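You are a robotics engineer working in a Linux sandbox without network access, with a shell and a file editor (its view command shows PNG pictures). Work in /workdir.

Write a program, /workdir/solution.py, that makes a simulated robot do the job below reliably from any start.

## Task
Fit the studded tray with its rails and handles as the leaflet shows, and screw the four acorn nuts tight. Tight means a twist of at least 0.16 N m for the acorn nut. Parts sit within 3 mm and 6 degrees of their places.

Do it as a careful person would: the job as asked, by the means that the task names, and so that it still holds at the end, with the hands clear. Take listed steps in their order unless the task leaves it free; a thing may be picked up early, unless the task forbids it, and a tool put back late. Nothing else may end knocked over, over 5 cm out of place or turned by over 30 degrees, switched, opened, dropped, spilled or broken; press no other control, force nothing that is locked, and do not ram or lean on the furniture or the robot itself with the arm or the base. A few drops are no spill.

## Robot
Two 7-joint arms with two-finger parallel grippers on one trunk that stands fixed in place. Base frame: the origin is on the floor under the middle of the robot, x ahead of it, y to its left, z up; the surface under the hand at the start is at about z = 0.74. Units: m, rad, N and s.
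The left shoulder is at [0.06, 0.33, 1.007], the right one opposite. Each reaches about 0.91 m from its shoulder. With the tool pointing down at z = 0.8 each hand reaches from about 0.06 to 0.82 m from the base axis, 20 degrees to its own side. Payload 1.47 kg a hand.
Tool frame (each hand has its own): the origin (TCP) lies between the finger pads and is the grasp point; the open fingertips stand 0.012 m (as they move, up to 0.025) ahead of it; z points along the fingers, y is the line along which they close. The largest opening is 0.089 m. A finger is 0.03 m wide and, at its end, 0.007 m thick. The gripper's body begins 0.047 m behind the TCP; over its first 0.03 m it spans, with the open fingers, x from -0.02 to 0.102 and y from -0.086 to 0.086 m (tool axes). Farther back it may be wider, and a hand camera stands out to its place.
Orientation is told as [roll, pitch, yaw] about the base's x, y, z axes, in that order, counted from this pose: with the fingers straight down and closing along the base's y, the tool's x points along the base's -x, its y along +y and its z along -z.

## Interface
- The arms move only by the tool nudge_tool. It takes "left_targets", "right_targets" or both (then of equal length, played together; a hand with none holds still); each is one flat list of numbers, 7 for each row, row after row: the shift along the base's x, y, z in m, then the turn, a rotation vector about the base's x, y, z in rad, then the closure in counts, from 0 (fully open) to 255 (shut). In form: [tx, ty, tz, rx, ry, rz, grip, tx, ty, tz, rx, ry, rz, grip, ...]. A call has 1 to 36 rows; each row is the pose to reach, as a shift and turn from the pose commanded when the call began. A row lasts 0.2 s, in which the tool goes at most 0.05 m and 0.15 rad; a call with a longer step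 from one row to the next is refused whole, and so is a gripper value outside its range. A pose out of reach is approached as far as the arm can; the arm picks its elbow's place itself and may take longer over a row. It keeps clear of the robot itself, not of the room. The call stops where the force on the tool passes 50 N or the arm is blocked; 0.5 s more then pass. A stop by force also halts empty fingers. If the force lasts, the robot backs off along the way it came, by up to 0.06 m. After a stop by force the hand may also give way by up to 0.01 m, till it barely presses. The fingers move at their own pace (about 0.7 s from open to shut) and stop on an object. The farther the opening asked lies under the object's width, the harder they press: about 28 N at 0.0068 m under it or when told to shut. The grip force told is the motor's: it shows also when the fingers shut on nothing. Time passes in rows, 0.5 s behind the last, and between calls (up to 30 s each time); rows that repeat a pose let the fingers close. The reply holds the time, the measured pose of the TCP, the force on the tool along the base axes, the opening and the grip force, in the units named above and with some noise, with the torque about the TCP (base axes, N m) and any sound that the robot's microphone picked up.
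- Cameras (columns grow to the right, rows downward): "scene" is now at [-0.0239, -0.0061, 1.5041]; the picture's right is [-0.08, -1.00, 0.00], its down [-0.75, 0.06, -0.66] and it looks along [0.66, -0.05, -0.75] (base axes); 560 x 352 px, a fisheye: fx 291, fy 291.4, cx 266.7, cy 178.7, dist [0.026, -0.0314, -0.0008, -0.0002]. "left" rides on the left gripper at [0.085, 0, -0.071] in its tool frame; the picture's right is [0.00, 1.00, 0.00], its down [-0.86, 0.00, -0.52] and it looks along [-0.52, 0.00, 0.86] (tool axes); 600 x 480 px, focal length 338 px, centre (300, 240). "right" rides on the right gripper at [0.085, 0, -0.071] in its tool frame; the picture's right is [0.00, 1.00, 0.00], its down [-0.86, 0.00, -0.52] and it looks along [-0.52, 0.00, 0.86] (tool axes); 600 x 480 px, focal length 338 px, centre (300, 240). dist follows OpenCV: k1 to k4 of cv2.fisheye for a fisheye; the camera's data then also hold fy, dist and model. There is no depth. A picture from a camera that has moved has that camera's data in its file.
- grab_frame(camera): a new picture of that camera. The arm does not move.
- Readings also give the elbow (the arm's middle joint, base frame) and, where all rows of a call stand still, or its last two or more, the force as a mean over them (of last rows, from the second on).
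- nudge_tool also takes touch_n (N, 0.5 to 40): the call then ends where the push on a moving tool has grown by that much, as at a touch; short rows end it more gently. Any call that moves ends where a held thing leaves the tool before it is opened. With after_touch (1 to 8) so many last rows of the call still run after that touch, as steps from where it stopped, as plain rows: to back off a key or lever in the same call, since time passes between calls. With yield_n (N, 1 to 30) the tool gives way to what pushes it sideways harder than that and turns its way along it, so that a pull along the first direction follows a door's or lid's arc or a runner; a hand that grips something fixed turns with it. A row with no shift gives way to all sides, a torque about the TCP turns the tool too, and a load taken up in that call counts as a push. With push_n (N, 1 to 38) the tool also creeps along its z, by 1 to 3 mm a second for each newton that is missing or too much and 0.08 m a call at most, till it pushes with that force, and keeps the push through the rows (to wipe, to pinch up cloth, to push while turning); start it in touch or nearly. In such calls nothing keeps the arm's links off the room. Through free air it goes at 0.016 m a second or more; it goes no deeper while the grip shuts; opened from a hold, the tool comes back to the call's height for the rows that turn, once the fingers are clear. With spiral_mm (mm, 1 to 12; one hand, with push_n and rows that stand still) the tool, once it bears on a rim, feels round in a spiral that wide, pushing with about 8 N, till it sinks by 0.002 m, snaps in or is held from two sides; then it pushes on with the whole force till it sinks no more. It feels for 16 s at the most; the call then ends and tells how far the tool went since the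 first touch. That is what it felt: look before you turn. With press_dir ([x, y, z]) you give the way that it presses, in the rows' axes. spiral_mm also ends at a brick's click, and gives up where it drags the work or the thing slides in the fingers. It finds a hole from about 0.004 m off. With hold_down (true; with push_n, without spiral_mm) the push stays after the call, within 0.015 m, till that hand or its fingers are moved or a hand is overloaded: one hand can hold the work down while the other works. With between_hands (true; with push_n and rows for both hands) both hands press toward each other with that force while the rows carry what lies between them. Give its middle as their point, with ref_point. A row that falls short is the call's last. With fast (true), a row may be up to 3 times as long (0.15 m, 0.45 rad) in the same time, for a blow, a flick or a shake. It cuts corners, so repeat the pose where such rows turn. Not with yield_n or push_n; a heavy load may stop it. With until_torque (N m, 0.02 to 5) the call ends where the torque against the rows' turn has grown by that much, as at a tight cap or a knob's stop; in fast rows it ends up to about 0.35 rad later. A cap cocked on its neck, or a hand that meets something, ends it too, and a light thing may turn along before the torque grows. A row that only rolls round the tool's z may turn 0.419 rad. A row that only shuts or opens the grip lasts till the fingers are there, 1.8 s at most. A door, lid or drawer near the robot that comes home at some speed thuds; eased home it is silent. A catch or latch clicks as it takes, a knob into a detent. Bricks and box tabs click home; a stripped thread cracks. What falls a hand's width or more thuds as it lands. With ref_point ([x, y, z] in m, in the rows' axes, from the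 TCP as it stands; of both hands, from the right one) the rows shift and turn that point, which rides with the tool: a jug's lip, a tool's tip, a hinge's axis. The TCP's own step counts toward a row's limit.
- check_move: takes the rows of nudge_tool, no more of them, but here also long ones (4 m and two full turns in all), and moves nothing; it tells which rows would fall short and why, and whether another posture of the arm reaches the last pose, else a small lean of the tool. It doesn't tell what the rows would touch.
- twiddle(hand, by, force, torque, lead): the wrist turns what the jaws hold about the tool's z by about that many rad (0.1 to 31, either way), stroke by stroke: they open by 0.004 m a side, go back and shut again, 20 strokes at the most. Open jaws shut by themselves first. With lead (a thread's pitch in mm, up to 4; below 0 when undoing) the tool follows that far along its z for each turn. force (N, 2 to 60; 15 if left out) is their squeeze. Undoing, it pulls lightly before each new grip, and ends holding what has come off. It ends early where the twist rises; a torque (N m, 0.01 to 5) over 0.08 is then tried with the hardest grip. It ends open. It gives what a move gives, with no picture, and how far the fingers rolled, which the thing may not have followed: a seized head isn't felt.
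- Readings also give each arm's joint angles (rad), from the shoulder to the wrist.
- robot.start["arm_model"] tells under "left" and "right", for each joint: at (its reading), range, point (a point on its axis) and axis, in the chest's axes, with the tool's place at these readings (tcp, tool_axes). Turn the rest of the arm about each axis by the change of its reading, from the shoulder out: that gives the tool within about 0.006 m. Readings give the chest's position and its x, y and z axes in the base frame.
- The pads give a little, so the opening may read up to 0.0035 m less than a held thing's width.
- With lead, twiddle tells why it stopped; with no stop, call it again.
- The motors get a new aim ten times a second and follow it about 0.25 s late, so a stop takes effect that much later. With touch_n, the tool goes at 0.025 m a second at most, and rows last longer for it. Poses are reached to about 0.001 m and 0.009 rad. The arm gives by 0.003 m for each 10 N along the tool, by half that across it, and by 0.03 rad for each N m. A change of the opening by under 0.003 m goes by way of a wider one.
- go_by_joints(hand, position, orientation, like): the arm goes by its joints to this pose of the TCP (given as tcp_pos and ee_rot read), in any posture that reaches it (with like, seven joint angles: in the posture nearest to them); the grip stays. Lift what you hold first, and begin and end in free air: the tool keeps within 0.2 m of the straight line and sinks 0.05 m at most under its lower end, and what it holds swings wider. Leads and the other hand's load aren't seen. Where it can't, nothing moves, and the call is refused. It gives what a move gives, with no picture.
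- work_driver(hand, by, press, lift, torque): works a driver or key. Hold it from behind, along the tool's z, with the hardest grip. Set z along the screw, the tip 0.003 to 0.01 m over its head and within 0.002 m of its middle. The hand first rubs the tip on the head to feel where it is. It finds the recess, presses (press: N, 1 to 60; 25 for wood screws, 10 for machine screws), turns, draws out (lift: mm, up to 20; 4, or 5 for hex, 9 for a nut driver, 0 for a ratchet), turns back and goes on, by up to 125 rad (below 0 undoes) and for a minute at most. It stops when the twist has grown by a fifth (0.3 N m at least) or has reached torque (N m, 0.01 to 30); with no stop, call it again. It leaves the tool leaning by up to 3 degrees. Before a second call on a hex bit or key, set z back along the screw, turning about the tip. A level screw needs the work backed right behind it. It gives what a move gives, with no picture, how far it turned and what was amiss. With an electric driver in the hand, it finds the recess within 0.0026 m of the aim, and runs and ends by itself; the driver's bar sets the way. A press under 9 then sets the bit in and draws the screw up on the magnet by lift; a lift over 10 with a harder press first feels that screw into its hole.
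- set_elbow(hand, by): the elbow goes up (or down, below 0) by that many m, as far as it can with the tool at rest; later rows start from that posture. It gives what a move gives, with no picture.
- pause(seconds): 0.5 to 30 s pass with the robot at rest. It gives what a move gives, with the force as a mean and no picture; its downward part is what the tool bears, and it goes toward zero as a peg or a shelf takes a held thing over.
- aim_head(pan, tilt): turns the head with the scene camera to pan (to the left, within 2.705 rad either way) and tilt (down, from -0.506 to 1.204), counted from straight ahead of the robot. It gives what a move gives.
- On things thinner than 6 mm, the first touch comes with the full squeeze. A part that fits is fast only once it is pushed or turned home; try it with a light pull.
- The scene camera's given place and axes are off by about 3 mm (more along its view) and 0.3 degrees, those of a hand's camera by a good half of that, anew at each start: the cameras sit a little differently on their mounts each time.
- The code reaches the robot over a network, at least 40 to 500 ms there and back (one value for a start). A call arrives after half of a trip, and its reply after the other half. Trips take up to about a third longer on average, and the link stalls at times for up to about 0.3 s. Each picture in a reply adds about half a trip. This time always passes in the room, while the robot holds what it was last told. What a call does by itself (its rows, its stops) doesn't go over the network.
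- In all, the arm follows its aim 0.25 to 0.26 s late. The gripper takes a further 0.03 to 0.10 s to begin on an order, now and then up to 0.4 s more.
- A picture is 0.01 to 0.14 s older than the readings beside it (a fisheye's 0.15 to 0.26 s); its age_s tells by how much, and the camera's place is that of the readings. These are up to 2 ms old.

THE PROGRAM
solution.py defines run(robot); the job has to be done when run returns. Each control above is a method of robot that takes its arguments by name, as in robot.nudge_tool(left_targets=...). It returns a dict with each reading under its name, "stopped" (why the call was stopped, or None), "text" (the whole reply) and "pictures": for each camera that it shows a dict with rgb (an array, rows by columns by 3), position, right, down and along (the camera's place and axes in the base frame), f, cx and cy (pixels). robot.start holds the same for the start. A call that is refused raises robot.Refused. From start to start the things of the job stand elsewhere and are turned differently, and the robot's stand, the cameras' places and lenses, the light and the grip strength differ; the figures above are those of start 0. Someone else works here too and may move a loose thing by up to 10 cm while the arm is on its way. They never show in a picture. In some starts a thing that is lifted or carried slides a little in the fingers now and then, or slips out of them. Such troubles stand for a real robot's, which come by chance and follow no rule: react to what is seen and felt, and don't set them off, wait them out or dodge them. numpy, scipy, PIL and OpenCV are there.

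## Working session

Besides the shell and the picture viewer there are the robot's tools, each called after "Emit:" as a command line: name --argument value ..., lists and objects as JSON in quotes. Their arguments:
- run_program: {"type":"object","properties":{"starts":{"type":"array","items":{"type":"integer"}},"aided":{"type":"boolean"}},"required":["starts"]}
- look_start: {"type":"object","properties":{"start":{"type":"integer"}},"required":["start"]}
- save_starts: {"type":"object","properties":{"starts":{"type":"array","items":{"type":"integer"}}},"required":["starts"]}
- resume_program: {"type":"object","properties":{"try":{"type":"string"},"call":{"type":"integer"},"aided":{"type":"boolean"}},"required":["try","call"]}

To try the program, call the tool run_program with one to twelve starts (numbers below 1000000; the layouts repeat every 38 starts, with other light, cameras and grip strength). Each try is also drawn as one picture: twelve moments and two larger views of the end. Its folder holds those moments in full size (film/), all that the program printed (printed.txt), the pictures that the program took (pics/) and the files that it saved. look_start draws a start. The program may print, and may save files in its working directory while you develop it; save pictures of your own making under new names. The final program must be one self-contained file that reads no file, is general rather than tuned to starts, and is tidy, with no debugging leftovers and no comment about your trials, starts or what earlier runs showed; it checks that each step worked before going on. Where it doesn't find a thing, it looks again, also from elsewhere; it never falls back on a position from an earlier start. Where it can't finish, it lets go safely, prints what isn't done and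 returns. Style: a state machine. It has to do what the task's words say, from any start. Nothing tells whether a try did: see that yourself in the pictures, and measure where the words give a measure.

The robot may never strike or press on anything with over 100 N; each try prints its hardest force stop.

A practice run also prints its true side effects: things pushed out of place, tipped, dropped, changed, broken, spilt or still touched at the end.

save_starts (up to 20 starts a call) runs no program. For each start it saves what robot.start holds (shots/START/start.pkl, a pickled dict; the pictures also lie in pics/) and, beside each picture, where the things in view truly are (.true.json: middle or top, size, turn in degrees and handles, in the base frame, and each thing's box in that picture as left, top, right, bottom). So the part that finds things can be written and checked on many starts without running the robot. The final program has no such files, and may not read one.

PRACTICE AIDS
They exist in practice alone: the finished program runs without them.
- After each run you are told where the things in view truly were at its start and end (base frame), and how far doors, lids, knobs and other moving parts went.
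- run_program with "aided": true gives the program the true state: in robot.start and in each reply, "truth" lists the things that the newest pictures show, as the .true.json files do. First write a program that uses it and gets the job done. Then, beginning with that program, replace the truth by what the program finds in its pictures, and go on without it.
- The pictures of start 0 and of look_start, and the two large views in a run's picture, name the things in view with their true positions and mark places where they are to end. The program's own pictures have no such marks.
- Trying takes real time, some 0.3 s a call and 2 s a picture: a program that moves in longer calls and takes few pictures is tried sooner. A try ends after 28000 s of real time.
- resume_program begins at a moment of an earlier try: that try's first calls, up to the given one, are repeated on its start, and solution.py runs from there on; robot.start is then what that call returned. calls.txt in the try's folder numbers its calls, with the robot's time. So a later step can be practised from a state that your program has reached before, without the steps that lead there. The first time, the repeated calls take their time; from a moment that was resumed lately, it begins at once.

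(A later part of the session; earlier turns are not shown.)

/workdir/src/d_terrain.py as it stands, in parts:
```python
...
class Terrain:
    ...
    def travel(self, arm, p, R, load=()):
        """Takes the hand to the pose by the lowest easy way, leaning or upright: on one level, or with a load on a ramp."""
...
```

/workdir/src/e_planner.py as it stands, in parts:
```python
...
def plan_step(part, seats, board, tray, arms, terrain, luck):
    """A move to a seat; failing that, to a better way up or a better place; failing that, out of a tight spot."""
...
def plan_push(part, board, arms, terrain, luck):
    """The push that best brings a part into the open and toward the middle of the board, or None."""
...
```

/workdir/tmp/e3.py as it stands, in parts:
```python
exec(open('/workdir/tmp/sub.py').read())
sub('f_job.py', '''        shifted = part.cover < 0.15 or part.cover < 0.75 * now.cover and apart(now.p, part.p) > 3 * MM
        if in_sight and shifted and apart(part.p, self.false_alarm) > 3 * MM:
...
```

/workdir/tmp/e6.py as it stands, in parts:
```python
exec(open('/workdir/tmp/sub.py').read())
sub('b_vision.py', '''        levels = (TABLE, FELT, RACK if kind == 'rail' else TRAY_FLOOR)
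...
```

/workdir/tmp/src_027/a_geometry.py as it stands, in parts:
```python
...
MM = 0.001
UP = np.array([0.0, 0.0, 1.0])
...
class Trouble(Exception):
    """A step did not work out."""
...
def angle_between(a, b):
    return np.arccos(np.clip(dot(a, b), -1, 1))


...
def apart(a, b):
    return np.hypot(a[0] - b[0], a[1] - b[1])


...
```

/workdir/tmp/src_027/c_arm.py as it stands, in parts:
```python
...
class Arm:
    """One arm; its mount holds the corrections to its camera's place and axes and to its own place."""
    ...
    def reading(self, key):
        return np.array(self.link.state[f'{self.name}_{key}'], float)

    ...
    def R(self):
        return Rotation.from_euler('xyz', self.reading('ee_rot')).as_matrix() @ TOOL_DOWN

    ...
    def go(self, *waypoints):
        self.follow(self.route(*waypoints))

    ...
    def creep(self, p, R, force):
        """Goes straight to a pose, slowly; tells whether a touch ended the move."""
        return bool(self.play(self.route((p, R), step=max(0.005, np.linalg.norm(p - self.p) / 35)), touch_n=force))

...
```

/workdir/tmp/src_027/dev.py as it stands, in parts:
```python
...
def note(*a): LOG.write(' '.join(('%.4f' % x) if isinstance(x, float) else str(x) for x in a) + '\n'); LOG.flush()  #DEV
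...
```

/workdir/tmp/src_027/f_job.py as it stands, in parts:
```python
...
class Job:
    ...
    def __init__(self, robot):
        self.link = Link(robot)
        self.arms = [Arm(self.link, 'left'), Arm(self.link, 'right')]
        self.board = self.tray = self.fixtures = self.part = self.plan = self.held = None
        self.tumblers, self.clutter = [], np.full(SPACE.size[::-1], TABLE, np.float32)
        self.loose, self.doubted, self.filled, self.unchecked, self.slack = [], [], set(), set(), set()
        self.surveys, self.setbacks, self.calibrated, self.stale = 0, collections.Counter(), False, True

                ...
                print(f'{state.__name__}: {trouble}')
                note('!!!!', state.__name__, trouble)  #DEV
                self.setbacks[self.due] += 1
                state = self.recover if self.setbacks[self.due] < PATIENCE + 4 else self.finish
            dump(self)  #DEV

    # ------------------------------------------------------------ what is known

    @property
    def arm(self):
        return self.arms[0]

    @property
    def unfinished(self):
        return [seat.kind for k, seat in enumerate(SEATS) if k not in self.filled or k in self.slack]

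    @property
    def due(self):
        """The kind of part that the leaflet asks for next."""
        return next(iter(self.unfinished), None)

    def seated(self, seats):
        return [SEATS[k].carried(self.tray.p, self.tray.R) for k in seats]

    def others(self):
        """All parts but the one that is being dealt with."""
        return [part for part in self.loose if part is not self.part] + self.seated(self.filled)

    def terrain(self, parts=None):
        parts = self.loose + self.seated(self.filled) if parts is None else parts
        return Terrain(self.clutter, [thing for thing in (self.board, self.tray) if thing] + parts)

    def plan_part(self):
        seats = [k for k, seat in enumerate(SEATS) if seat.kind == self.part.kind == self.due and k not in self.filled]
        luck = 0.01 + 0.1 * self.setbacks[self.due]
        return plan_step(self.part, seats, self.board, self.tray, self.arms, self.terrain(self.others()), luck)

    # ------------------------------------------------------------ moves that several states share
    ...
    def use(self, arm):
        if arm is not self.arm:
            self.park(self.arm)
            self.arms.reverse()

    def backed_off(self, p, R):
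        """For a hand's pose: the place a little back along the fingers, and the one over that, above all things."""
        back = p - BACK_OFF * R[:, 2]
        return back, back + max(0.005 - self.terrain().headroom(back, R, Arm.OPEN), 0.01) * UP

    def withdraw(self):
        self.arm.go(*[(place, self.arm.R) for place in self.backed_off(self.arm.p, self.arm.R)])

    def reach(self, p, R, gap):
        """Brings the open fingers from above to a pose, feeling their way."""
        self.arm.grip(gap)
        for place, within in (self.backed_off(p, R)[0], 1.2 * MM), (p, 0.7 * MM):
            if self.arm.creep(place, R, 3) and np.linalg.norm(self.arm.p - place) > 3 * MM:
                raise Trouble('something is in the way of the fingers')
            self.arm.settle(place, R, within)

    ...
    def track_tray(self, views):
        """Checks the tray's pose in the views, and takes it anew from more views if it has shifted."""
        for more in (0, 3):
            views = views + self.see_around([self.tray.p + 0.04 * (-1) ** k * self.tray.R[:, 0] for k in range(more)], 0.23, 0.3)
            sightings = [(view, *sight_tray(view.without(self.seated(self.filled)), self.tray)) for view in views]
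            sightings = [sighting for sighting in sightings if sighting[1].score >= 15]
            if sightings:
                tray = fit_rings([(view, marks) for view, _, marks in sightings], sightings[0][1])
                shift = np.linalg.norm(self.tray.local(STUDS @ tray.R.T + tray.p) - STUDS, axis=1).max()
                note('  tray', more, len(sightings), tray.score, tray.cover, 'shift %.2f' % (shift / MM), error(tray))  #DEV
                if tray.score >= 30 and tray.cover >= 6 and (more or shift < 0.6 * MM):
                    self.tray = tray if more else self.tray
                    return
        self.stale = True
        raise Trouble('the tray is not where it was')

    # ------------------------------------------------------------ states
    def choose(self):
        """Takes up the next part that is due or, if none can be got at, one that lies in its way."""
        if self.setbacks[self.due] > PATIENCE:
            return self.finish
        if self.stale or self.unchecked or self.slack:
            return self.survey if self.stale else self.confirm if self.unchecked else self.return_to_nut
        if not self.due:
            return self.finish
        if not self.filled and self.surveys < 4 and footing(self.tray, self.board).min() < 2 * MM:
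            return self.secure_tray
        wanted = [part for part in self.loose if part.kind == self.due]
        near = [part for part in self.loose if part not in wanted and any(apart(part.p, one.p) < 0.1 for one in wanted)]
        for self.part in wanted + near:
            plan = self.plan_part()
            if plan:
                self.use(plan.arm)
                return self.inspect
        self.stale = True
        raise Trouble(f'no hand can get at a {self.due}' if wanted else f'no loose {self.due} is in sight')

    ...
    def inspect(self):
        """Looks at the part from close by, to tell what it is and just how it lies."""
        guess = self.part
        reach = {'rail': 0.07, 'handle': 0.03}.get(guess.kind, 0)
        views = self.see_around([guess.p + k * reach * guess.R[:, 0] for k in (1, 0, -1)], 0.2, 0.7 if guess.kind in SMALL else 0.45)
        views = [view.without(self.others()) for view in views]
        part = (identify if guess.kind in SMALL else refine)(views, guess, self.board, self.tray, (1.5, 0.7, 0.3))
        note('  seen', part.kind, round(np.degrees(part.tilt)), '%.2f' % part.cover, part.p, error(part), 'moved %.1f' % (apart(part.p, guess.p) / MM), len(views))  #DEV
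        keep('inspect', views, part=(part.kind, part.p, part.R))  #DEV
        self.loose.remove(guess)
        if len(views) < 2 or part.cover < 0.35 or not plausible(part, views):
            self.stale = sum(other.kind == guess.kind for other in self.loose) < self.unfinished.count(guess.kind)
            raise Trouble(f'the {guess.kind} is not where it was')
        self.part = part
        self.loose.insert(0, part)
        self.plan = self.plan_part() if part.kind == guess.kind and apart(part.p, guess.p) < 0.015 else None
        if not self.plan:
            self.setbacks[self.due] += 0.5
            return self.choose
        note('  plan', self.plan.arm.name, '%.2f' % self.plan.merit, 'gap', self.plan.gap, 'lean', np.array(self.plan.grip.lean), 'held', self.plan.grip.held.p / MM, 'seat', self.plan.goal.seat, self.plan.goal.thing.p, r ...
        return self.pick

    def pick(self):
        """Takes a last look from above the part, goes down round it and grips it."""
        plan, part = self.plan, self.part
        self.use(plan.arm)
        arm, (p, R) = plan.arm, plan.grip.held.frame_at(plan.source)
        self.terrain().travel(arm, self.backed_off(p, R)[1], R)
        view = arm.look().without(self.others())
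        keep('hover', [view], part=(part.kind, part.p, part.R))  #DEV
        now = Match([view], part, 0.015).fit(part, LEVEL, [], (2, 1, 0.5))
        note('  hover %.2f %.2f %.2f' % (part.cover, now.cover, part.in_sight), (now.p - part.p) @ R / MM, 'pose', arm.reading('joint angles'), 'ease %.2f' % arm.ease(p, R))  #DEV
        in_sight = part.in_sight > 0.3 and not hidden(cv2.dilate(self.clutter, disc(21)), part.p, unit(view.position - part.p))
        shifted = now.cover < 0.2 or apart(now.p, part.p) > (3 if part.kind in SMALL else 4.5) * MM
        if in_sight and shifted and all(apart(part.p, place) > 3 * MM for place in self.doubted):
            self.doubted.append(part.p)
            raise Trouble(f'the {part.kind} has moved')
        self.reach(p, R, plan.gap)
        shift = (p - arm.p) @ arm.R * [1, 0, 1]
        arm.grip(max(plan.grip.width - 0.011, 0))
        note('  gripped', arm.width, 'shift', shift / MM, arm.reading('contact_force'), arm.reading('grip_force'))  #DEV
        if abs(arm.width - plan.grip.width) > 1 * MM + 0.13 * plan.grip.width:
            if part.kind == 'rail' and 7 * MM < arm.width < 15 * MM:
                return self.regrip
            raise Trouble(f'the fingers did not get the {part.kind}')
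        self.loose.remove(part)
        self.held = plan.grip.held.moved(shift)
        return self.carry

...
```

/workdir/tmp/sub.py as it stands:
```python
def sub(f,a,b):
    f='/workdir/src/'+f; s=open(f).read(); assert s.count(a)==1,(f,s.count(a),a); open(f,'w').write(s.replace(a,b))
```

```bash
cd /workdir; pgrep -af 'python|xargs' | grep -v pgrep | head -5; diff -r tmp/src_027 src | head -120
```

```text
diff -r tmp/src_027/b_vision.py src/b_vision.py
432c432
<         return thing.cover > 0.2 and thing.in_sight > 0.62
---
>         return thing.cover > 0.2 and (thing.in_sight > 0.62 or thing.score > 40 * len(views))
456c456
<             if Match(views, guess, 0.01).rate(guess).cover > -0.2 and guess.in_sight > 0.4:
---
>             if Match(views, guess, 0.01).rate(guess).cover > -0.2 and guess.in_sight > 0.3:
diff -r tmp/src_027/d_terrain.py src/d_terrain.py
34c34,35
<         heights = np.zeros(SPACE.size[::-1], np.float32)
---
>         self.clutter, self.things, heights = clutter, things, np.zeros(SPACE.size[::-1], np.float32)
>         self.bridges = [thing for thing in things if thing.kind not in SMALL and thing.foot > TRAY_FLOOR + 0.02]
54a56,68
> 
>     def roof(self, widening):
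>         """A map of the undersides of the fitted rails and handles, infinite under the open sky."""
>         roof = np.full(SPACE.size[::-1], np.inf, np.float32)
>         for piece in sorted((piece for thing in self.bridges for piece in thing.solid()), key=lambda piece: -piece[:, 2].min()):
>             fill(roof, [SPACE.cells(piece)], piece[:, 2].min())
>         return cv2.erode(roof, disc(widening))
> 
>     def covers(self, part):
>         """Whether a part would catch under a fitted one if it were lifted."""
>         spine = skeleton(part)
>         roof = SPACE.lookup(self.roof(15), spine)
>         return np.any((spine[:, 2] < roof) & (roof < 1))
diff -r tmp/src_027/e_planner.py src/e_planner.py
8a9
> Push = collections.namedtuple('Push', 'merit arm R start end')
165a167,168
>     if terrain.covers(part):
>         return None
172a176,208
> 
> 
> def pushes(part):
>     """Ways to set the lower finger of an open, leaning hand just behind a part: the way on, the tool's axes and its place."""
>     body = np.vstack(part.outline())
>     for way, slant, side in itertools.product(map(heading, circle(24)), (0.35, 0.6, 0.8), (1, -1)):
>         across = np.cross(way, UP)
>         R = turn(slant * across) @ tool_axes(azimuth(side * across))
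>         tip = min((R @ [0, s * Arm.OPEN / 2, 12 * MM] for s in (1, -1)), key=lambda tip: tip[2])
>         rear = body[body @ way < np.min(body @ way) + 2 * MM].mean(axis=0)
>         for aside, above in itertools.product((0, 9, -9), (0, 3)):
>             yield way, R, rear - tip + (aside * across + above * UP - 9 * way) * MM
> 
> 
> def plan_push(part, board, arms, terrain, luck):
>     """The push that best brings a part into the open and toward the middle of the board, or None."""
>     ground = Terrain(terrain.clutter, [thing for thing in terrain.things if thing not in terrain.bridges]).tight
>     roof, whole = terrain.roof(3), Terrain(terrain.clutter, terrain.things + [part])
>     room = np.minimum(cv2.distanceTransform(np.uint8(terrain.tight < part.foot + 4 * MM), cv2.DIST_L2, 5) * MM, 0.035)
>     hand, spine, steps, found = np.vstack(gripper_skin(round(Arm.OPEN / MM))[1:]), skeleton(part), np.arange(0, 0.1, 3 * MM), []
>     level = np.maximum(SPACE.lookup(ground, spine), part.foot + 4 * MM)
>     for way, R, start in pushes(part):
>         places, moved = start + np.outer(steps, way), spine + np.outer(np.maximum(steps - 9 * MM, 0), way)[:, None]
>         arm = max(arms, key=lambda arm: min(arm.ease(start + 0.04 * UP, R), arm.ease(start, R)))
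>         crowding = whole.crowding(start[None], R[None], Arm.OPEN)[0] if arm.ease(start + 0.04 * UP, R) > 0.1 else np.inf
>         if crowding < np.inf:
>             below, over, under = (terrain.clearance(hand, places, R, heights) for heights in (ground, terrain.tight, roof))
>             free = np.all((below > MM) & ((over > MM) | (under < 0)), axis=1) & (arm.ease(places, R) > 0.1)
>             free &= np.all(SPACE.lookup(ground, moved) <= level, axis=1)
>             merit = np.percentile(SPACE.lookup(room, moved), 70, axis=1) - 0.1 * np.linalg.norm(moved.mean(axis=1) - board.p, axis=1)
>             merit = np.where(np.logical_and.accumulate(free) & (steps > 15 * MM), merit - 0.03 * steps, -np.inf)
>             found.append(Push(merit.max() - 0.002 * crowding + 0.01 * luck * np.random.rand(), arm, R, start, places[merit.argmax()]))
>     return max((push for push in found if push.merit > -np.inf), key=lambda push: push.merit, default=None)
```

```bash
cd /workdir; export OMP_NUM_THREADS=1; python - <<'EOF'
exec(open('/workdir/tmp/sub.py').read())
sub('e_planner.py','''(0.35, 0.6, 0.8), (1, -1)):''','''(0.35, 0.6, 0.8, 1.0), (1, -1)):''')
sub('f_job.py','''        self.board = self.tray = self.fixtures = self.part = self.plan = self.held = None
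''','''        self.board = self.tray = self.fixtures = self.part = self.inspected = self.plan = self.held = None
''')
sub('f_job.py','''    def seated(self, seats):''','''    @property
    def luck(self):
        """How much chance may sway the plans, so that a failed one is not tried over and over."""
        return 0.01 + 0.1 * self.setbacks[self.due]

    def seated(self, seats):''')
sub('f_job.py','''        luck = 0.01 + 0.1 * self.setbacks[self.due]
        return plan_step(self.part, seats, self.board, self.tray, self.arms, self.terrain(self.others()), luck)
''','''        return plan_step(self.part, seats, self.board, self.tray, self.arms, self.terrain(self.others()), self.luck)
''')
sub('f_job.py','''        """Takes up the next part that is due or, if none can be got at, one that lies in its way."""''',
'''        """Takes up the next part that is due; if none can be gripped, one that lies in its way, or else it pushes it free."""''')
sub('f_job.py','''        near = [part for part in self.loose if part not in wanted''','''        if not wanted:
            self.stale = True
            raise Trouble(f'no loose {self.due} is in sight')
        near = [part for part in self.loose if part not in wanted''')
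sub('f_job.py','''        self.stale = True
        raise Trouble(f'no hand can get at a {self.due}' if wanted else f'no loose {self.due} is in sight')
''','''        self.part = wanted[0]
        self.use(min(self.arms, key=lambda arm: apart(arm.shoulder, self.part.p)))
        return self.push_free if self.part is self.inspected else self.inspect
''')
sub('f_job.py','''        self.part = part
        self.loose.insert(0, part)''','''        self.part = self.inspected = part
        self.loose.insert(0, part)''')
sub('f_job.py','''    def pick(self):''','''    def push_free(self):
        """Pushes a part that no grip fits into the open, with one fingertip."""
        self.stale = True
        self.setbacks[self.due] += 0.5
        push = plan_push(self.part, self.board, self.arms, self.terrain(self.others()), self.luck)
        if not push:
            raise Trouble(f'no hand can get at the {self.part.kind}')
        self.use(push.arm)
        note('  push', push.arm.name, 'lean %.0f' % np.degrees(angle_between(push.R[:, 2], -UP)), push.start, (push.end - push.start) / MM)  #DEV
        arm, arm.gap = push.arm, Arm.OPEN
        self.terrain().travel(arm, self.backed_off(push.start, push.R)[1], push.R)
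        self.reach(push.start, push.R, Arm.OPEN)
        arm.creep(push.end, push.R, 3)
        note('  pushed', (arm.p - push.end) / MM, arm.reading('contact_force'))  #DEV
        arm.go((push.start, push.R))
        self.withdraw()
        return self.choose

    def pick(self):''')
sub('f_job.py','''        arm, arm.gap = push.arm, Arm.OPEN
''','''        arm = push.arm
        arm.gap = Arm.OPEN
''')
EOF
python tmp/p1.py 0 > tmp/o0.txt & python tmp/p1.py 1 > tmp/o1.txt; wait; cat tmp/o0.txt tmp/o1.txt
```

```text
[ 0.4839 -0.0175  0.763 ] [0.0285 0.9996 0.    ] {0, 1, 2, 3, 4, 5, 6, 7, 8, 10, 11}
-131   53 t134 [-0.06 -0.13] r:tilt34 [ 29. -16.] 11s l:tilt57 [-5.  8.] 9s r:tilt57 [26. -6.] 10s ...
 -90  -62 t134 [ 0.06 -0.09] r:tilt34 [ -4. -18.] 10s r:tilt46 [13. 24.] 10s r:tilt20 [-9. -0.] 10s ...
-118   23 t  0 [-0.03 -0.12] r:tilt57 [35. -8.] 12s GRIP
-121  -50 t 90 [ 0.05 -0.12] r:tilt57 [40. 12.] 10s GRIP
  45  -64 t 52 [0.07 0.04] l:tilt46 [-9. 15.] 12s l:tilt46 [15.  0.] 10s GRIP
 -39  -68 t  0 [ 0.07 -0.04] r:tilt46 [ 7. 13.] 9s GRIP
  33   71 t 52 [-0.07  0.04] r:tilt57 [  1. -33.] 13s GRIP
  97  -76 t 52 [0.08 0.1 ] l:tilt46 [-13.  20.] 8s l:tilt20 [ 9. -2.] 9s l:tilt34 [ 9. -2.] 8s ...
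-120  -11 t 52 [ 0.01 -0.12] r:tilt57 [35. -8.] 10s GRIP
[ 0.4839 -0.0175  0.763 ] [0.0285 0.9996 0.    ] {0, 1, 2, 3, 4, 5, 6, 7, 8, 10, 11}
-112   45 t 52 [-0.05 -0.11] r:tilt57 [20. -5.] 10s GRIP
  64   68 t  0 [-0.07  0.07] l:tilt57 [  8. -26.] 12s GRIP
  50  -70 t 90 [0.07 0.05] l:tilt46 [-11.  18.] 11s r:tilt46 [12.  0.] 12s r:tilt57 [9. 0.] 9s ...
 114   -5 t134 [0.01 0.11] l:tilt57 [-32.   8.] 11s GRIP
 -58   66 t134 [-0.07 -0.06] l:tilt57 [  6. -20.] 12s GRIP
  -3  -76 t  0 [ 0.08 -0.01] l:tilt57 [-24.  23.] 12s GRIP
-118  -22 t 90 [ 0.02 -0.12] r:tilt57 [36.  1.] 11s GRIP
 117  -38 t 90 [0.04 0.12] l:tilt57 [-35.   8.] 9s GRIP
```

```bash
cd /workdir && ls && wc -l src/*.py && cat build.sh && ps aux | grep -v grep | grep python | head
```

```text
__pycache__
base0.py
build.sh
lg.sh
pics
runs
shots
solution.py
src
start0
tmp
tools.py
   207 src/a_geometry.py
   460 src/b_vision.py
   159 src/c_arm.py
    27 src/collect.py
   160 src/core.py
   118 src/d_terrain.py
    48 src/dev.py
   208 src/e_planner.py
   531 src/f_job.py
    14 src/test1.py
  1932 total
#!/bin/bash
# ./build.sh dev : with logging;  ./build.sh : final
cd /workdir
if [ "$1" = dev ]; then cat src/[a-z]_*.py src/dev.py $2 > solution.py; else cat src/[a-z]_*.py | grep -v '#DEV$' > solution.py; fi
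python -m py_compile solution.py && wc -l solution.py
```

```bash
cd /workdir && cat src/f_job.py
```

```text
# ---------------------------------------------------------------- the job

SURVEY = [(0.3, (0, 0.4)), (0.25, (0.4, 0)), (0.2, (0, 0)), (0.25, (-0.45, 0)), (0.25, (0, -0.45)), (0, (0, 0.2))]
HEAD_POSES = [(0.0, 0.95), (0.3, 0.8), (-0.3, 1.1)]
SPIRAL = [0.67 * MM * k ** 0.5 * heading(3 * k ** 0.5) for k in range(1, 43)]
BACK_OFF, THREAD, NUT_GAP = 25 * MM, 6.5 * MM, 31 * MM
TIGHT = 0.16
PATIENCE = 15


class Job:
    """A state machine: each state is a method that does one step, checks it and returns the next state."""

    def __init__(self, robot):
        self.link = Link(robot)
        self.arms = [Arm(self.link, 'left'), Arm(self.link, 'right')]
        self.board = self.tray = self.fixtures = self.part = self.inspected = self.plan = self.held = None
        self.tumblers, self.clutter = [], np.full(SPACE.size[::-1], TABLE, np.float32)
        self.loose, self.doubted, self.filled, self.unchecked, self.slack = [], [], set(), set(), set()
        self.surveys, self.setbacks, self.calibrated, self.stale = 0, collections.Counter(), False, True

    def run(self):
        state = self.choose
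        while state:
            note('==', state.__name__, self.link.state['clock'], self.arm.name)  #DEV
            try:
                state = state()
            except (Trouble, ValueError, cv2.error) as trouble:
                print(f'{state.__name__}: {trouble}')
                note('!!!!', state.__name__, trouble)  #DEV
                self.setbacks[self.due] += 1
                state = self.recover if self.setbacks[self.due] < PATIENCE + 4 else self.finish
            dump(self)  #DEV

    # ------------------------------------------------------------ what is known

    @property
    def arm(self):
        return self.arms[0]

    @property
    def unfinished(self):
        return [seat.kind for k, seat in enumerate(SEATS) if k not in self.filled or k in self.slack]

    @property
    def due(self):
        """The kind of part that the leaflet asks for next."""
        return next(iter(self.unfinished), None)

    @property
    def luck(self):
        """How much chance may sway the plans, so that a failed one is not tried over and over."""
        return 0.01 + 0.1 * self.setbacks[self.due]

    def seated(self, seats):
        return [SEATS[k].carried(self.tray.p, self.tray.R) for k in seats]

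    def others(self):
        """All parts but the one that is being dealt with."""
        return [part for part in self.loose if part is not self.part] + self.seated(self.filled)

    def terrain(self, parts=None):
        parts = self.loose + self.seated(self.filled) if parts is None else parts
        return Terrain(self.clutter, [thing for thing in (self.board, self.tray) if thing] + parts)

    def plan_part(self):
        seats = [k for k, seat in enumerate(SEATS) if seat.kind == self.part.kind == self.due and k not in self.filled]
        return plan_step(self.part, seats, self.board, self.tray, self.arms, self.terrain(self.others()), self.luck)

    # ------------------------------------------------------------ moves that several states share

    def park(self, arm):
        self.terrain().travel(arm, *arm.parking)

    def use(self, arm):
        if arm is not self.arm:
            self.park(self.arm)
            self.arms.reverse()

    def backed_off(self, p, R):
        """For a hand's pose: the place a little back along the fingers, and the one over that, above all things."""
        back = p - BACK_OFF * R[:, 2]
        return back, back + max(0.005 - self.terrain().headroom(back, R, Arm.OPEN), 0.01) * UP

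    def withdraw(self):
        self.arm.go(*[(place, self.arm.R) for place in self.backed_off(self.arm.p, self.arm.R)])

    def reach(self, p, R, gap):
        """Brings the open fingers from above to a pose, feeling their way."""
        self.arm.grip(gap)
        for place, within in (self.backed_off(p, R)[0], 1.2 * MM), (p, 0.7 * MM):
            if self.arm.creep(place, R, 3) and np.linalg.norm(self.arm.p - place) > 3 * MM:
                raise Trouble('something is in the way of the fingers')
            self.arm.settle(place, R, within)

    def let_go(self):
        self.arm.grip(self.plan.gap)
        self.held = None
        self.withdraw()

    def work_down(self, way, enough, lowest):
        """Presses the part down till the hand rests low enough or gets to its lowest; while it hangs, it follows the way."""
        arm, sank = self.arm, np.inf
        while arm.p[2] > lowest and (sank > MM or arm.p[2] > enough):
            if sank > MM:
                poses = [(arm.p, arm.R)] * min(int((arm.p[2] - lowest) / (3 * MM)) + 2, 14)
            elif way:
                poses, way = way[:6], way[6:]
            else:
                raise Trouble(f'the {self.held.kind} does not go onto its stud')
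            sank = arm.press(poses)
            note('  press', len(way), 'sank %.1f over %.1f' % (sank / MM, (arm.p[2] - lowest) / MM), np.round((arm.p - self.held.frame_at(self.plan.goal.thing)[0])[:2] / MM, 1), arm.reading('contact_force'))  #DEV
            if not arm.holding:
                raise Trouble(f'the {self.held.kind} has left the fingers')

    def arc(self, start, end, rows):
        """Hand poses that swing round the nut from a pose to an angle, counted from the middle of the stroke."""
        (p, R), held = start, self.plan.grip.held
        angle = end - rotvec(R @ held.frame_at(self.plan.goal.thing)[1].T)[2]
        turns = [turn(angle * (k + 1) / rows * UP) for k in range(rows)]
        return [(p + (R - T @ R) @ held.p, T @ R) for T in turns]

    def twist(self, poses, gaps=None, **options):
        """Turns the nut through the poses; returns the twist on it at the end."""
        stopped = self.arm.play(poses, gaps, **options)
        if not self.arm.holding or stopped and 'torque' not in stopped:
            raise Trouble(f'the stroke went wrong: {stopped or "the nut is gone"}')
        return self.arm.reading('wrist_torque')[2]

    def stroke(self, rows, end=-SWING, **options):
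        """Opens, swings back as far as the handle's leg allows, grips the nut anew and turns it; returns the twist."""
        arm, grip = self.arm, self.plan.grip
        arm.play([(arm.p, arm.R)] + self.arc((arm.p, arm.R), SWING, 3), [NUT_GAP] * 4, fast=True)
        start = grip.held.frame_at(self.plan.goal.thing.moved(0, SWING * UP))
        lead, poses = arm.route(start), [start] + self.arc(start, end, rows)
        return self.twist(lead + poses, [NUT_GAP] * len(lead) + [grip.width - 0.011] * len(poses), **options)

    def see(self, terrain, target, distance, dislike):
        """A list with a view of the target, empty if the hand has no place to see it from."""
        self.arm.gap = Arm.OPEN
        pose = terrain.viewpoint(self.arm, target, distance, dislike)
        if pose is None:
            return []
        terrain.travel(self.arm, *pose)
        return [self.arm.look()]

    def see_around(self, targets, distance, slant):
        """Views of the targets, each from another side."""
        views, sides, terrain = [], [], self.terrain()

        def dislike(back, _):
            nearest = np.min([angle_between(back, side) for side in sides + [-UP]], axis=0)
            return 50 * abs(angle_between(back, UP) - slant) + 80 * np.maximum(1.4 * slant - nearest, 0)

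        for target in targets:
            views += self.see(terrain, target, distance, dislike)
            sides += [unit(view.position - target) for view in views[-1:]]
        return views

    def track_tray(self, views):
        """Checks the tray's pose in the views, and takes it anew from more views if it has shifted."""
        for more in (0, 3):
            views = views + self.see_around([self.tray.p + 0.04 * (-1) ** k * self.tray.R[:, 0] for k in range(more)], 0.23, 0.3)
            sightings = [(view, *sight_tray(view.without(self.seated(self.filled)), self.tray)) for view in views]
            sightings = [sighting for sighting in sightings if sighting[1].score >= 15]
            if sightings:
                tray = fit_rings([(view, marks) for view, _, marks in sightings], sightings[0][1])
                shift = np.linalg.norm(self.tray.local(STUDS @ tray.R.T + tray.p) - STUDS, axis=1).max()
                note('  tray', more, len(sightings), tray.score, tray.cover, 'shift %.2f' % (shift / MM), error(tray))  #DEV
                if tray.score >= 30 and tray.cover >= 6 and (more or shift < 0.6 * MM):
                    self.tray = tray if more else self.tray
                    return
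        self.stale = True
        raise Trouble('the tray is not where it was')

    # ------------------------------------------------------------ states

    def choose(self):
        """Takes up the next part that is due; if none can be gripped, one that lies in its way, or else it pushes it free."""
        if self.setbacks[self.due] > PATIENCE:
            return self.finish
        if self.stale or self.unchecked or self.slack:
            return self.survey if self.stale else self.confirm if self.unchecked else self.return_to_nut
        if not self.due:
            return self.finish
        if not self.filled and self.surveys < 4 and footing(self.tray, self.board).min() < 2 * MM:
            return self.secure_tray
        wanted = [part for part in self.loose if part.kind == self.due]
        if not wanted:
            self.stale = True
            raise Trouble(f'no loose {self.due} is in sight')
        near = [part for part in self.loose if part not in wanted and any(apart(part.p, one.p) < 0.1 for one in wanted)]
        for self.part in wanted + near:
            plan = self.plan_part()
            if plan:
                self.use(plan.arm)
                return self.inspect
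        self.part = wanted[0]
        self.use(min(self.arms, key=lambda arm: apart(arm.shoulder, self.part.p)))
        return self.push_free if self.part is self.inspected else self.inspect

    def survey(self):
        """Finds the board, the tray, the things around them and the loose parts; each survey looks from other places."""
        self.surveys += 1
        for arm in self.arms:
            self.park(arm)
        pan, tilt = HEAD_POSES[(self.surveys - 1) % len(HEAD_POSES)]
        self.link.call('aim_head', pan=pan, tilt=tilt)
        scene = View(self.link.call('grab_frame', camera='scene')['pictures']['scene'])
        board = find_slab([scene], Grid((0.6, 0), (0.45, 0.7), 5 * MM), 'board', FELT)
        note('  board', board.cover, board.p)  #DEV
        if board.cover < 0.15:
            raise Trouble('the board is not in sight')
        views, close_views, terrain = [], [], self.terrain()
        for arm in list(self.arms):
            self.use(arm)
            for y, (ahead, aside) in SURVEY:
                wish = turn(UP * (self.surveys - 1)) @ unit([ahead, aside * arm.side, 1])
                views += self.see(terrain, board.p + [0, y * arm.side, 0], 0.38, lambda back, _: 100 * angle_between(back, wish))
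            tray = find_slab(views, Grid(board.p, (0.24, 0.4), 4 * MM), 'tray', TRAY_FLOOR)
            for k, wish in enumerate(() if self.calibrated else np.linspace(-2, 2, 6) * arm.side):
                close_views += self.see(terrain, tray.p + 0.05 * (-1) ** k * tray.R[:, 0], 0.23, lambda back, twist:
                                        30 * abs(twist - wish) + 30 * abs(angle_between(back, UP) - 0.44 * (k % 3 == 1)))
        keep('survey', views)  #DEV
        if self.calibrated:
            self.tray = min(twins(tray), key=lambda twin: np.linalg.norm(twin.R - self.tray.R))
            self.track_tray([])
        else:
            self.calibrate(close_views, tray)
        for view in views:
            view.place(view.arm.mount)
        self.board = Match(views, board, 0.02, len(views)).fit(board, LEVEL, [UP], (4, 2, 1, 0.5))
        self.board.R = self.board.R @ turn(UP * np.pi * (self.board.R[0, 0] < 0))
        self.map_clutter(views)
        self.loose = find_parts(views, self.board, self.tray, self.clutter, self.seated(self.filled))
        self.loose.sort(key=lambda part: (part.cover < 0.3 or part.in_sight < 0.85, -round(part.tilt),
                                          part.p[0] if part.kind == 'rail' else -part.p[1]))
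        for part in self.loose: note('  found', part.kind, round(np.degrees(part.tilt)), '%.2f' % part.cover, part.p, error(part))  #DEV
        self.unchecked |= {seat for seat in self.filled for part in self.seated([seat])
                           if Match(views, part, 0.015).rate(part).cover < 0}
        note('  seated', *['%.2f' % Match(views, part, 0.015).rate(part).cover for part in self.seated(sorted(self.filled))])  #DEV
        self.stale = False
        return self.choose

    def calibrate(self, views, tray):
        """Finds how the cameras sit on the hands, from close views of the tray."""
        for _ in range(3):
            sightings = [(view, sight_tray(view, tray)[1]) for view in views]
            tray = fit_rings(sightings, tray, self.arms)
        note('  calibrated', tray.score, sum(len(marks) for _, marks in sightings), error(tray), *[arm.mount * 1000 for arm in self.arms])  #DEV
        discord = np.linalg.norm(self.arms[0].mount[6:] - self.arms[1].mount[6:])
        if tray.score < max(200, 0.85 * sum(len(marks) for _, marks in sightings)) or discord > 6 * MM:
            for arm in self.arms:
                arm.mount = np.zeros(9)
            raise Trouble('the cameras do not agree on the tray')
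        self.tray, self.calibrated = tray, True

    def map_clutter(self, views):
        """Maps what stands around the board: the large things once, before a part can have rolled against them."""
        seen = find_tumblers(views, self.board)
        self.tumblers = seen + [old for old in self.tumblers if all(apart(old.p, new.p) > 0.03 for new in seen)]
        if self.fixtures is None:
            self.fixtures = find_fixtures([view.without(seen) for view in views], self.board)
        self.clutter = fill(self.fixtures.copy(), [SPACE.cells(tumbler.outline()[0]) for tumbler in self.tumblers], 0.8)

    def secure_tray(self):
        """Takes a corner of the tray that overhangs the board by its stud, lifts it a little and slides it onto the board."""
        self.stale = True
        stud, shift = safer_footing(self.tray, self.board, Terrain(self.clutter, [self.board] + self.loose))
        grasp = Thing('baluster', stud + 0.025 * UP)
        plan = plan_move(grasp, fitting_grips('baluster'), sources(grasp), self.arms, self.terrain(), 0.01)
        if not plan:
            raise Trouble('no hand can get at the stud')
        self.use(plan.arm)
        arm, (p, R) = plan.arm, plan.grip.held.frame_at(plan.source)
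        self.terrain().travel(arm, self.backed_off(p + 0.02 * UP, R)[1], R)
        self.reach(p, R, plan.gap)
        arm.grip(0)
        note('  secure', footing(self.tray, self.board) / MM, shift / MM, plan.grip.lean, arm.width, arm.reading('contact_force'))  #DEV
        if not 3 * MM < arm.width < 8 * MM:
            raise Trouble('the fingers did not get the stud')
        arm.follow(arm.route((p + 3 * MM * UP, R), (p + 3 * MM * UP + shift, R), (p + shift, R), step=3 * MM))
        note('  secured', arm.width, arm.reading('contact_force'), arm.reading('wrist_torque'))  #DEV
        arm.grip(plan.gap)
        self.withdraw()
        return self.choose

    def inspect(self):
        """Looks at the part from close by, to tell what it is and just how it lies."""
        guess = self.part
        reach = {'rail': 0.07, 'handle': 0.03}.get(guess.kind, 0)
        views = self.see_around([guess.p + k * reach * guess.R[:, 0] for k in (1, 0, -1)], 0.2, 0.7 if guess.kind in SMALL else 0.45)
        views = [view.without(self.others()) for view in views]
        part = (identify if guess.kind in SMALL else refine)(views, guess, self.board, self.tray, (1.5, 0.7, 0.3))
        note('  seen', part.kind, round(np.degrees(part.tilt)), '%.2f' % part.cover, part.p, error(part), 'moved %.1f' % (apart(part.p, guess.p) / MM), len(views))  #DEV
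        keep('inspect', views, part=(part.kind, part.p, part.R))  #DEV
        self.loose.remove(guess)
        if len(views) < 2 or part.cover < 0.35 or not plausible(part, views):
            self.stale = sum(other.kind == guess.kind for other in self.loose) < self.unfinished.count(guess.kind)
            raise Trouble(f'the {guess.kind} is not where it was')
        self.part = self.inspected = part
        self.loose.insert(0, part)
        self.plan = self.plan_part() if part.kind == guess.kind and apart(part.p, guess.p) < 0.015 else None
        if not self.plan:
            self.setbacks[self.due] += 0.5
            return self.choose
        note('  plan', self.plan.arm.name, '%.2f' % self.plan.merit, 'gap', self.plan.gap, 'lean', np.array(self.plan.grip.lean), 'held', self.plan.grip.held.p / MM, 'seat', self.plan.goal.seat, self.plan.goal.thing.p, round(np.degrees(self.plan.goal.thing.tilt)))  #DEV
        return self.pick

    def push_free(self):
        """Pushes a part that no grip fits into the open, with one fingertip."""
        self.stale = True
        self.setbacks[self.due] += 0.5
        push = plan_push(self.part, self.board, self.arms, self.terrain(self.others()), self.luck)
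        if not push:
            raise Trouble(f'no hand can get at the {self.part.kind}')
        self.use(push.arm)
        note('  push', push.arm.name, 'lean %.0f' % np.degrees(angle_between(push.R[:, 2], -UP)), push.start, (push.end - push.start) / MM)  #DEV
        arm = push.arm
        arm.gap = Arm.OPEN
        self.terrain().travel(arm, self.backed_off(push.start, push.R)[1], push.R)
        self.reach(push.start, push.R, Arm.OPEN)
        arm.creep(push.end, push.R, 3)
        note('  pushed', (arm.p - push.end) / MM, arm.reading('contact_force'))  #DEV
        arm.go((push.start, push.R))
        self.withdraw()
        return self.choose

    def pick(self):
        """Takes a last look from above the part, goes down round it and grips it."""
        plan, part = self.plan, self.part
        self.use(plan.arm)
        arm, (p, R) = plan.arm, plan.grip.held.frame_at(plan.source)
        self.terrain().travel(arm, self.backed_off(p, R)[1], R)
        view = arm.look().without(self.others())
        keep('hover', [view], part=(part.kind, part.p, part.R))  #DEV
        now = Match([view], part, 0.015).fit(part, LEVEL, [], (2, 1, 0.5))
        note('  hover %.2f %.2f %.2f' % (part.cover, now.cover, part.in_sight), (now.p - part.p) @ R / MM, 'pose', arm.reading('joint angles'), 'ease %.2f' % arm.ease(p, R))  #DEV
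        in_sight = part.in_sight > 0.3 and not hidden(cv2.dilate(self.clutter, disc(21)), part.p, unit(view.position - part.p))
        shifted = now.cover < 0.2 or apart(now.p, part.p) > (3 if part.kind in SMALL else 4.5) * MM
        if in_sight and shifted and all(apart(part.p, place) > 3 * MM for place in self.doubted):
            self.doubted.append(part.p)
            raise Trouble(f'the {part.kind} has moved')
        self.reach(p, R, plan.gap)
        shift = (p - arm.p) @ arm.R * [1, 0, 1]
        arm.grip(max(plan.grip.width - 0.011, 0))
        note('  gripped', arm.width, 'shift', shift / MM, arm.reading('contact_force'), arm.reading('grip_force'))  #DEV
        if abs(arm.width - plan.grip.width) > 1 * MM + 0.13 * plan.grip.width:
            if part.kind == 'rail' and 7 * MM < arm.width < 15 * MM:
                return self.regrip
            raise Trouble(f'the fingers did not get the {part.kind}')
        self.loose.remove(part)
        self.held = plan.grip.held.moved(shift)
        return self.carry

    def regrip(self):
        """Takes a rail anew whose width in the fingers has shown that it lies turned about its length."""
        self.let_go()
        rail = self.part
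        turned = rail.moved(0, rail.R[:, 0] * np.pi / 2).resting(rail.foot)
        rail.p, rail.R = turned.p, turned.R
        self.setbacks[self.due] += 1
        self.plan = self.plan_part()
        return self.pick if self.plan and self.setbacks[self.due] < PATIENCE else self.choose

    def carry(self):
        """Brings the part above its goal and, before it is fitted, looks whether it still lies in the fingers as it did."""
        arm, goal = self.arm, self.plan.goal
        p, R = self.held.frame_at(goal.thing)
        rise = 0.025 if goal.seat is None else STUD_TOP + 0.015 - goal.thing.foot
        droop = 0.6 if self.held.kind == 'handle' and abs(self.held.p[0]) > 0.05 else 0.08
        load = skin(self.held.solid(), 8 * MM)
        self.terrain().travel(arm, p + rise * UP, R, [load @ turn([0, angle, 0]) for angle in (-droop, droop)])
        if not arm.holding:
            raise Trouble(f'the {self.held.kind} has left the fingers')
        if goal.seat is None:
            return self.set_down
        part, view = self.held.carried(arm.p, arm.R), arm.look()
        keep('held', [view], part=(self.held.kind, self.held.p, self.held.R))  #DEV
        log_held(self, view)  #DEV
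        if Match([view], part, 0.015).rate(part).cover < 0.2:
            raise Trouble(f'the {part.kind} has slid in the fingers')
        return self.start_nut if part.kind == 'nut' else self.slide_on

    def put_aside(self):
        """Sends a part that did not get to its goal to a free spot or, failing that, back to where it lay."""
        plan, terrain = self.plan, self.terrain()
        goals = [Goal(plan.source, -10, None)]
        if plan.goal.seat is not None:
            goals += rest_goals(plan.goal.thing, better_ways(plan.goal.thing), terrain, self.board, self.arms)
        self.plan = plan._replace(goal=best_goals(self.arm, terrain, plan.gap, [plan.grip], goals, 0.01)[1][0])
        return self.carry

    def set_down(self):
        """Lowers the part till it touches, and lets go."""
        arm, goal = self.arm, self.plan.goal.thing
        arm.lower(self.held.frame_at(goal)[0][2] - 0.03)
        part = self.held.carried(arm.p, arm.R)
        note('  set down', (part.p - goal.p) / MM, arm.width)  #DEV
        self.loose.insert(0, part if part.tilt > 0.5 or part.kind not in SMALL else Thing(part.kind, part.p))
        self.setbacks[self.due] += 0.4
        self.let_go()
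        return self.choose

    def slide_on(self):
        """Slides a baluster, rail or handle down its studs and lets it go there."""
        arm, goal, kind = self.arm, self.plan.goal, self.held.kind
        p, R = self.held.frame_at(goal.thing)
        top = p[2] + STUD_TOP - goal.thing.foot
        arm.settle(np.append(p[:2], top + 0.005), R)
        way = [(p + step, turn(0.012 * np.sin(k) * (kind != 'baluster') * UP) @ R) for k, step in enumerate(SPIRAL)]
        if kind == 'baluster':
            self.work_down(way, top - 0.02, p[2])
        else:
            self.work_down(way, p[2] + 3 * MM, p[2] - 5 * MM)
            if arm.p[2] < p[2] - 4 * MM:
                raise Trouble(f'the {kind} finds nothing to rest on')
        self.filled.add(goal.seat)
        self.unchecked.add(goal.seat)
        self.let_go()
        return self.choose

    def start_nut(self):
        """Lands the nut a little aside on its stud's tip, and slides it over till it drops onto the thread."""
        arm, goal = self.arm, self.plan.goal
        p, R = self.held.frame_at(goal.thing.moved(0, SWING * UP))
        top = p[2] + STUD_TOP - goal.thing.foot
        arm.settle(np.append(p[:2], top + 0.004) + 5 * MM * R[:, 1], R)
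        self.work_down([], np.inf, top - 0.008)
        if arm.p[2] < top - 0.007:
            raise Trouble('the nut does not meet its stud')
        way = [p + k * MM * R[:, 1] for k in (4, 3, 2, 1, 0, 0)] + [p + step for step in SPIRAL]
        self.work_down([(place, R) for place in way], arm.p[2] - 1.3 * MM, top - 0.012)
        self.filled.add(goal.seat)
        self.slack.add(goal.seat)
        place, self.held = np.append(self.held.carried(arm.p, arm.R).p[:2], goal.thing.p[2]), None
        self.plan = self.plan._replace(goal=goal._replace(thing=Thing('nut', place, goal.thing.R)))
        self.twist(self.arc((arm.p, arm.R), -SWING, 9), until_torque=2.5 * TIGHT)
        return self.screw

    def return_to_nut(self):
        """Puts the open fingers round a nut that is on its stud but not tight."""
        seat = min(self.slack)
        nut, = self.seated([seat])
        self.plan = plan_move(nut, fitting_grips('nut'), seat_goals(self.tray, [seat]), self.arms, self.terrain(), 0.3)
        if not self.plan:
            raise Trouble('no hand can get at the nut on its stud')
        self.use(self.plan.arm)
        p, R = self.plan.grip.held.frame_at(self.plan.goal.thing)
        self.terrain().travel(self.arm, self.backed_off(p, R)[1], R)
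        self.reach(p, R, self.plan.gap)
        return self.screw

    def screw(self):
        """Runs the nut down its stud till it begins to resist."""
        for _ in range(45):
            if self.stroke(9, until_torque=2.5 * TIGHT) > TIGHT / 2:
                note('  snug after', _ + 1, self.arm.reading('wrist_torque')[2])  #DEV
                return self.tighten
        raise Trouble('the nut does not run down its stud')

    def tighten(self):
        """Draws the nut up with brisk strokes, in which the pads bite best, and reads in slow ones what twist it withstands."""
        arm, twists = self.arm, []
        for margin in (np.inf, 1.45, 1.3, 1.1, 1.1, 1.1, 1.1):
            for _ in range(6):
                self.stroke(3, fast=True)
            latest = [self.stroke(1, 0.8 * SWING)]
            latest += [self.twist(arm.route(pose)) for pose in self.arc((arm.p, arm.R), -0.75 * SWING, 9)]
            twists += latest
            log_nut(self, latest)  #DEV
            if max(latest) < 0.7 * TIGHT:
                self.setbacks['nut'] += 0.25
                return self.screw if self.setbacks['nut'] < PATIENCE else self.recover
            if sum(twist > margin * TIGHT for twist in twists) >= 3:
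                self.slack.remove(self.plan.goal.seat)
                self.unchecked.add(self.plan.goal.seat)
                self.let_go()
                return self.choose
        raise Trouble('the nut does not get tight')

    def confirm(self):
        """Looks whether a part sits on its seat and the tray is still in place."""
        seat = min(self.unchecked)
        views = self.see_around([(self.seated([seat])[0].p + self.tray.p) / 2] * 2, 0.23, 0.45)
        self.track_tray(views)
        part = self.seated([seat])[0].moved(THREAD / 2 * UP * (seat in self.slack))
        Match(views, part, 0.015).rate(part)
        log_confirm(self, views, seat, part)  #DEV
        self.unchecked.remove(seat)
        if part.cover < 0.25:
            self.filled.remove(seat)
            self.slack.discard(seat)
            self.stale = True
            raise Trouble(f'the {part.kind} is not on its seat')
        return self.choose

    def recover(self):
        """Puts down what the hand still holds, or else frees the hand and notes what has to be looked at again."""
        arm, goal = self.arm, self.plan and self.plan.goal
        if self.held:
            self.stale = True
            if not arm.holding and goal.seat is not None and apart(self.held.carried(arm.p, arm.R).p, goal.thing.p) < 0.015:
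                self.filled.add(goal.seat)
                self.unchecked.add(goal.seat)
                self.slack.update([goal.seat] if self.held.kind == 'nut' else [])
            elif arm.holding and goal.thing is not self.plan.source:
                return self.put_aside
            elif arm.holding:
                arm.lower(TABLE + 0.02)
        self.held = None
        self.unchecked |= self.slack
        self.loose.sort(key=lambda part: part is self.part)
        if arm.gap < Arm.OPEN:
            arm.grip(arm.width + 8 * MM)
            self.withdraw()
        return self.choose

    def finish(self):
        """Takes the hands away and tells what is left to do."""
        for arm in self.arms:
            with contextlib.suppress(Trouble):
                self.park(arm)
        left = collections.Counter(self.unfinished)
        print('Not done: ' + ', '.join(f'{count} x {kind}' for kind, count in left.items()) if left else 'The tray is done.')


def run(robot):
    Job(robot).run()
```

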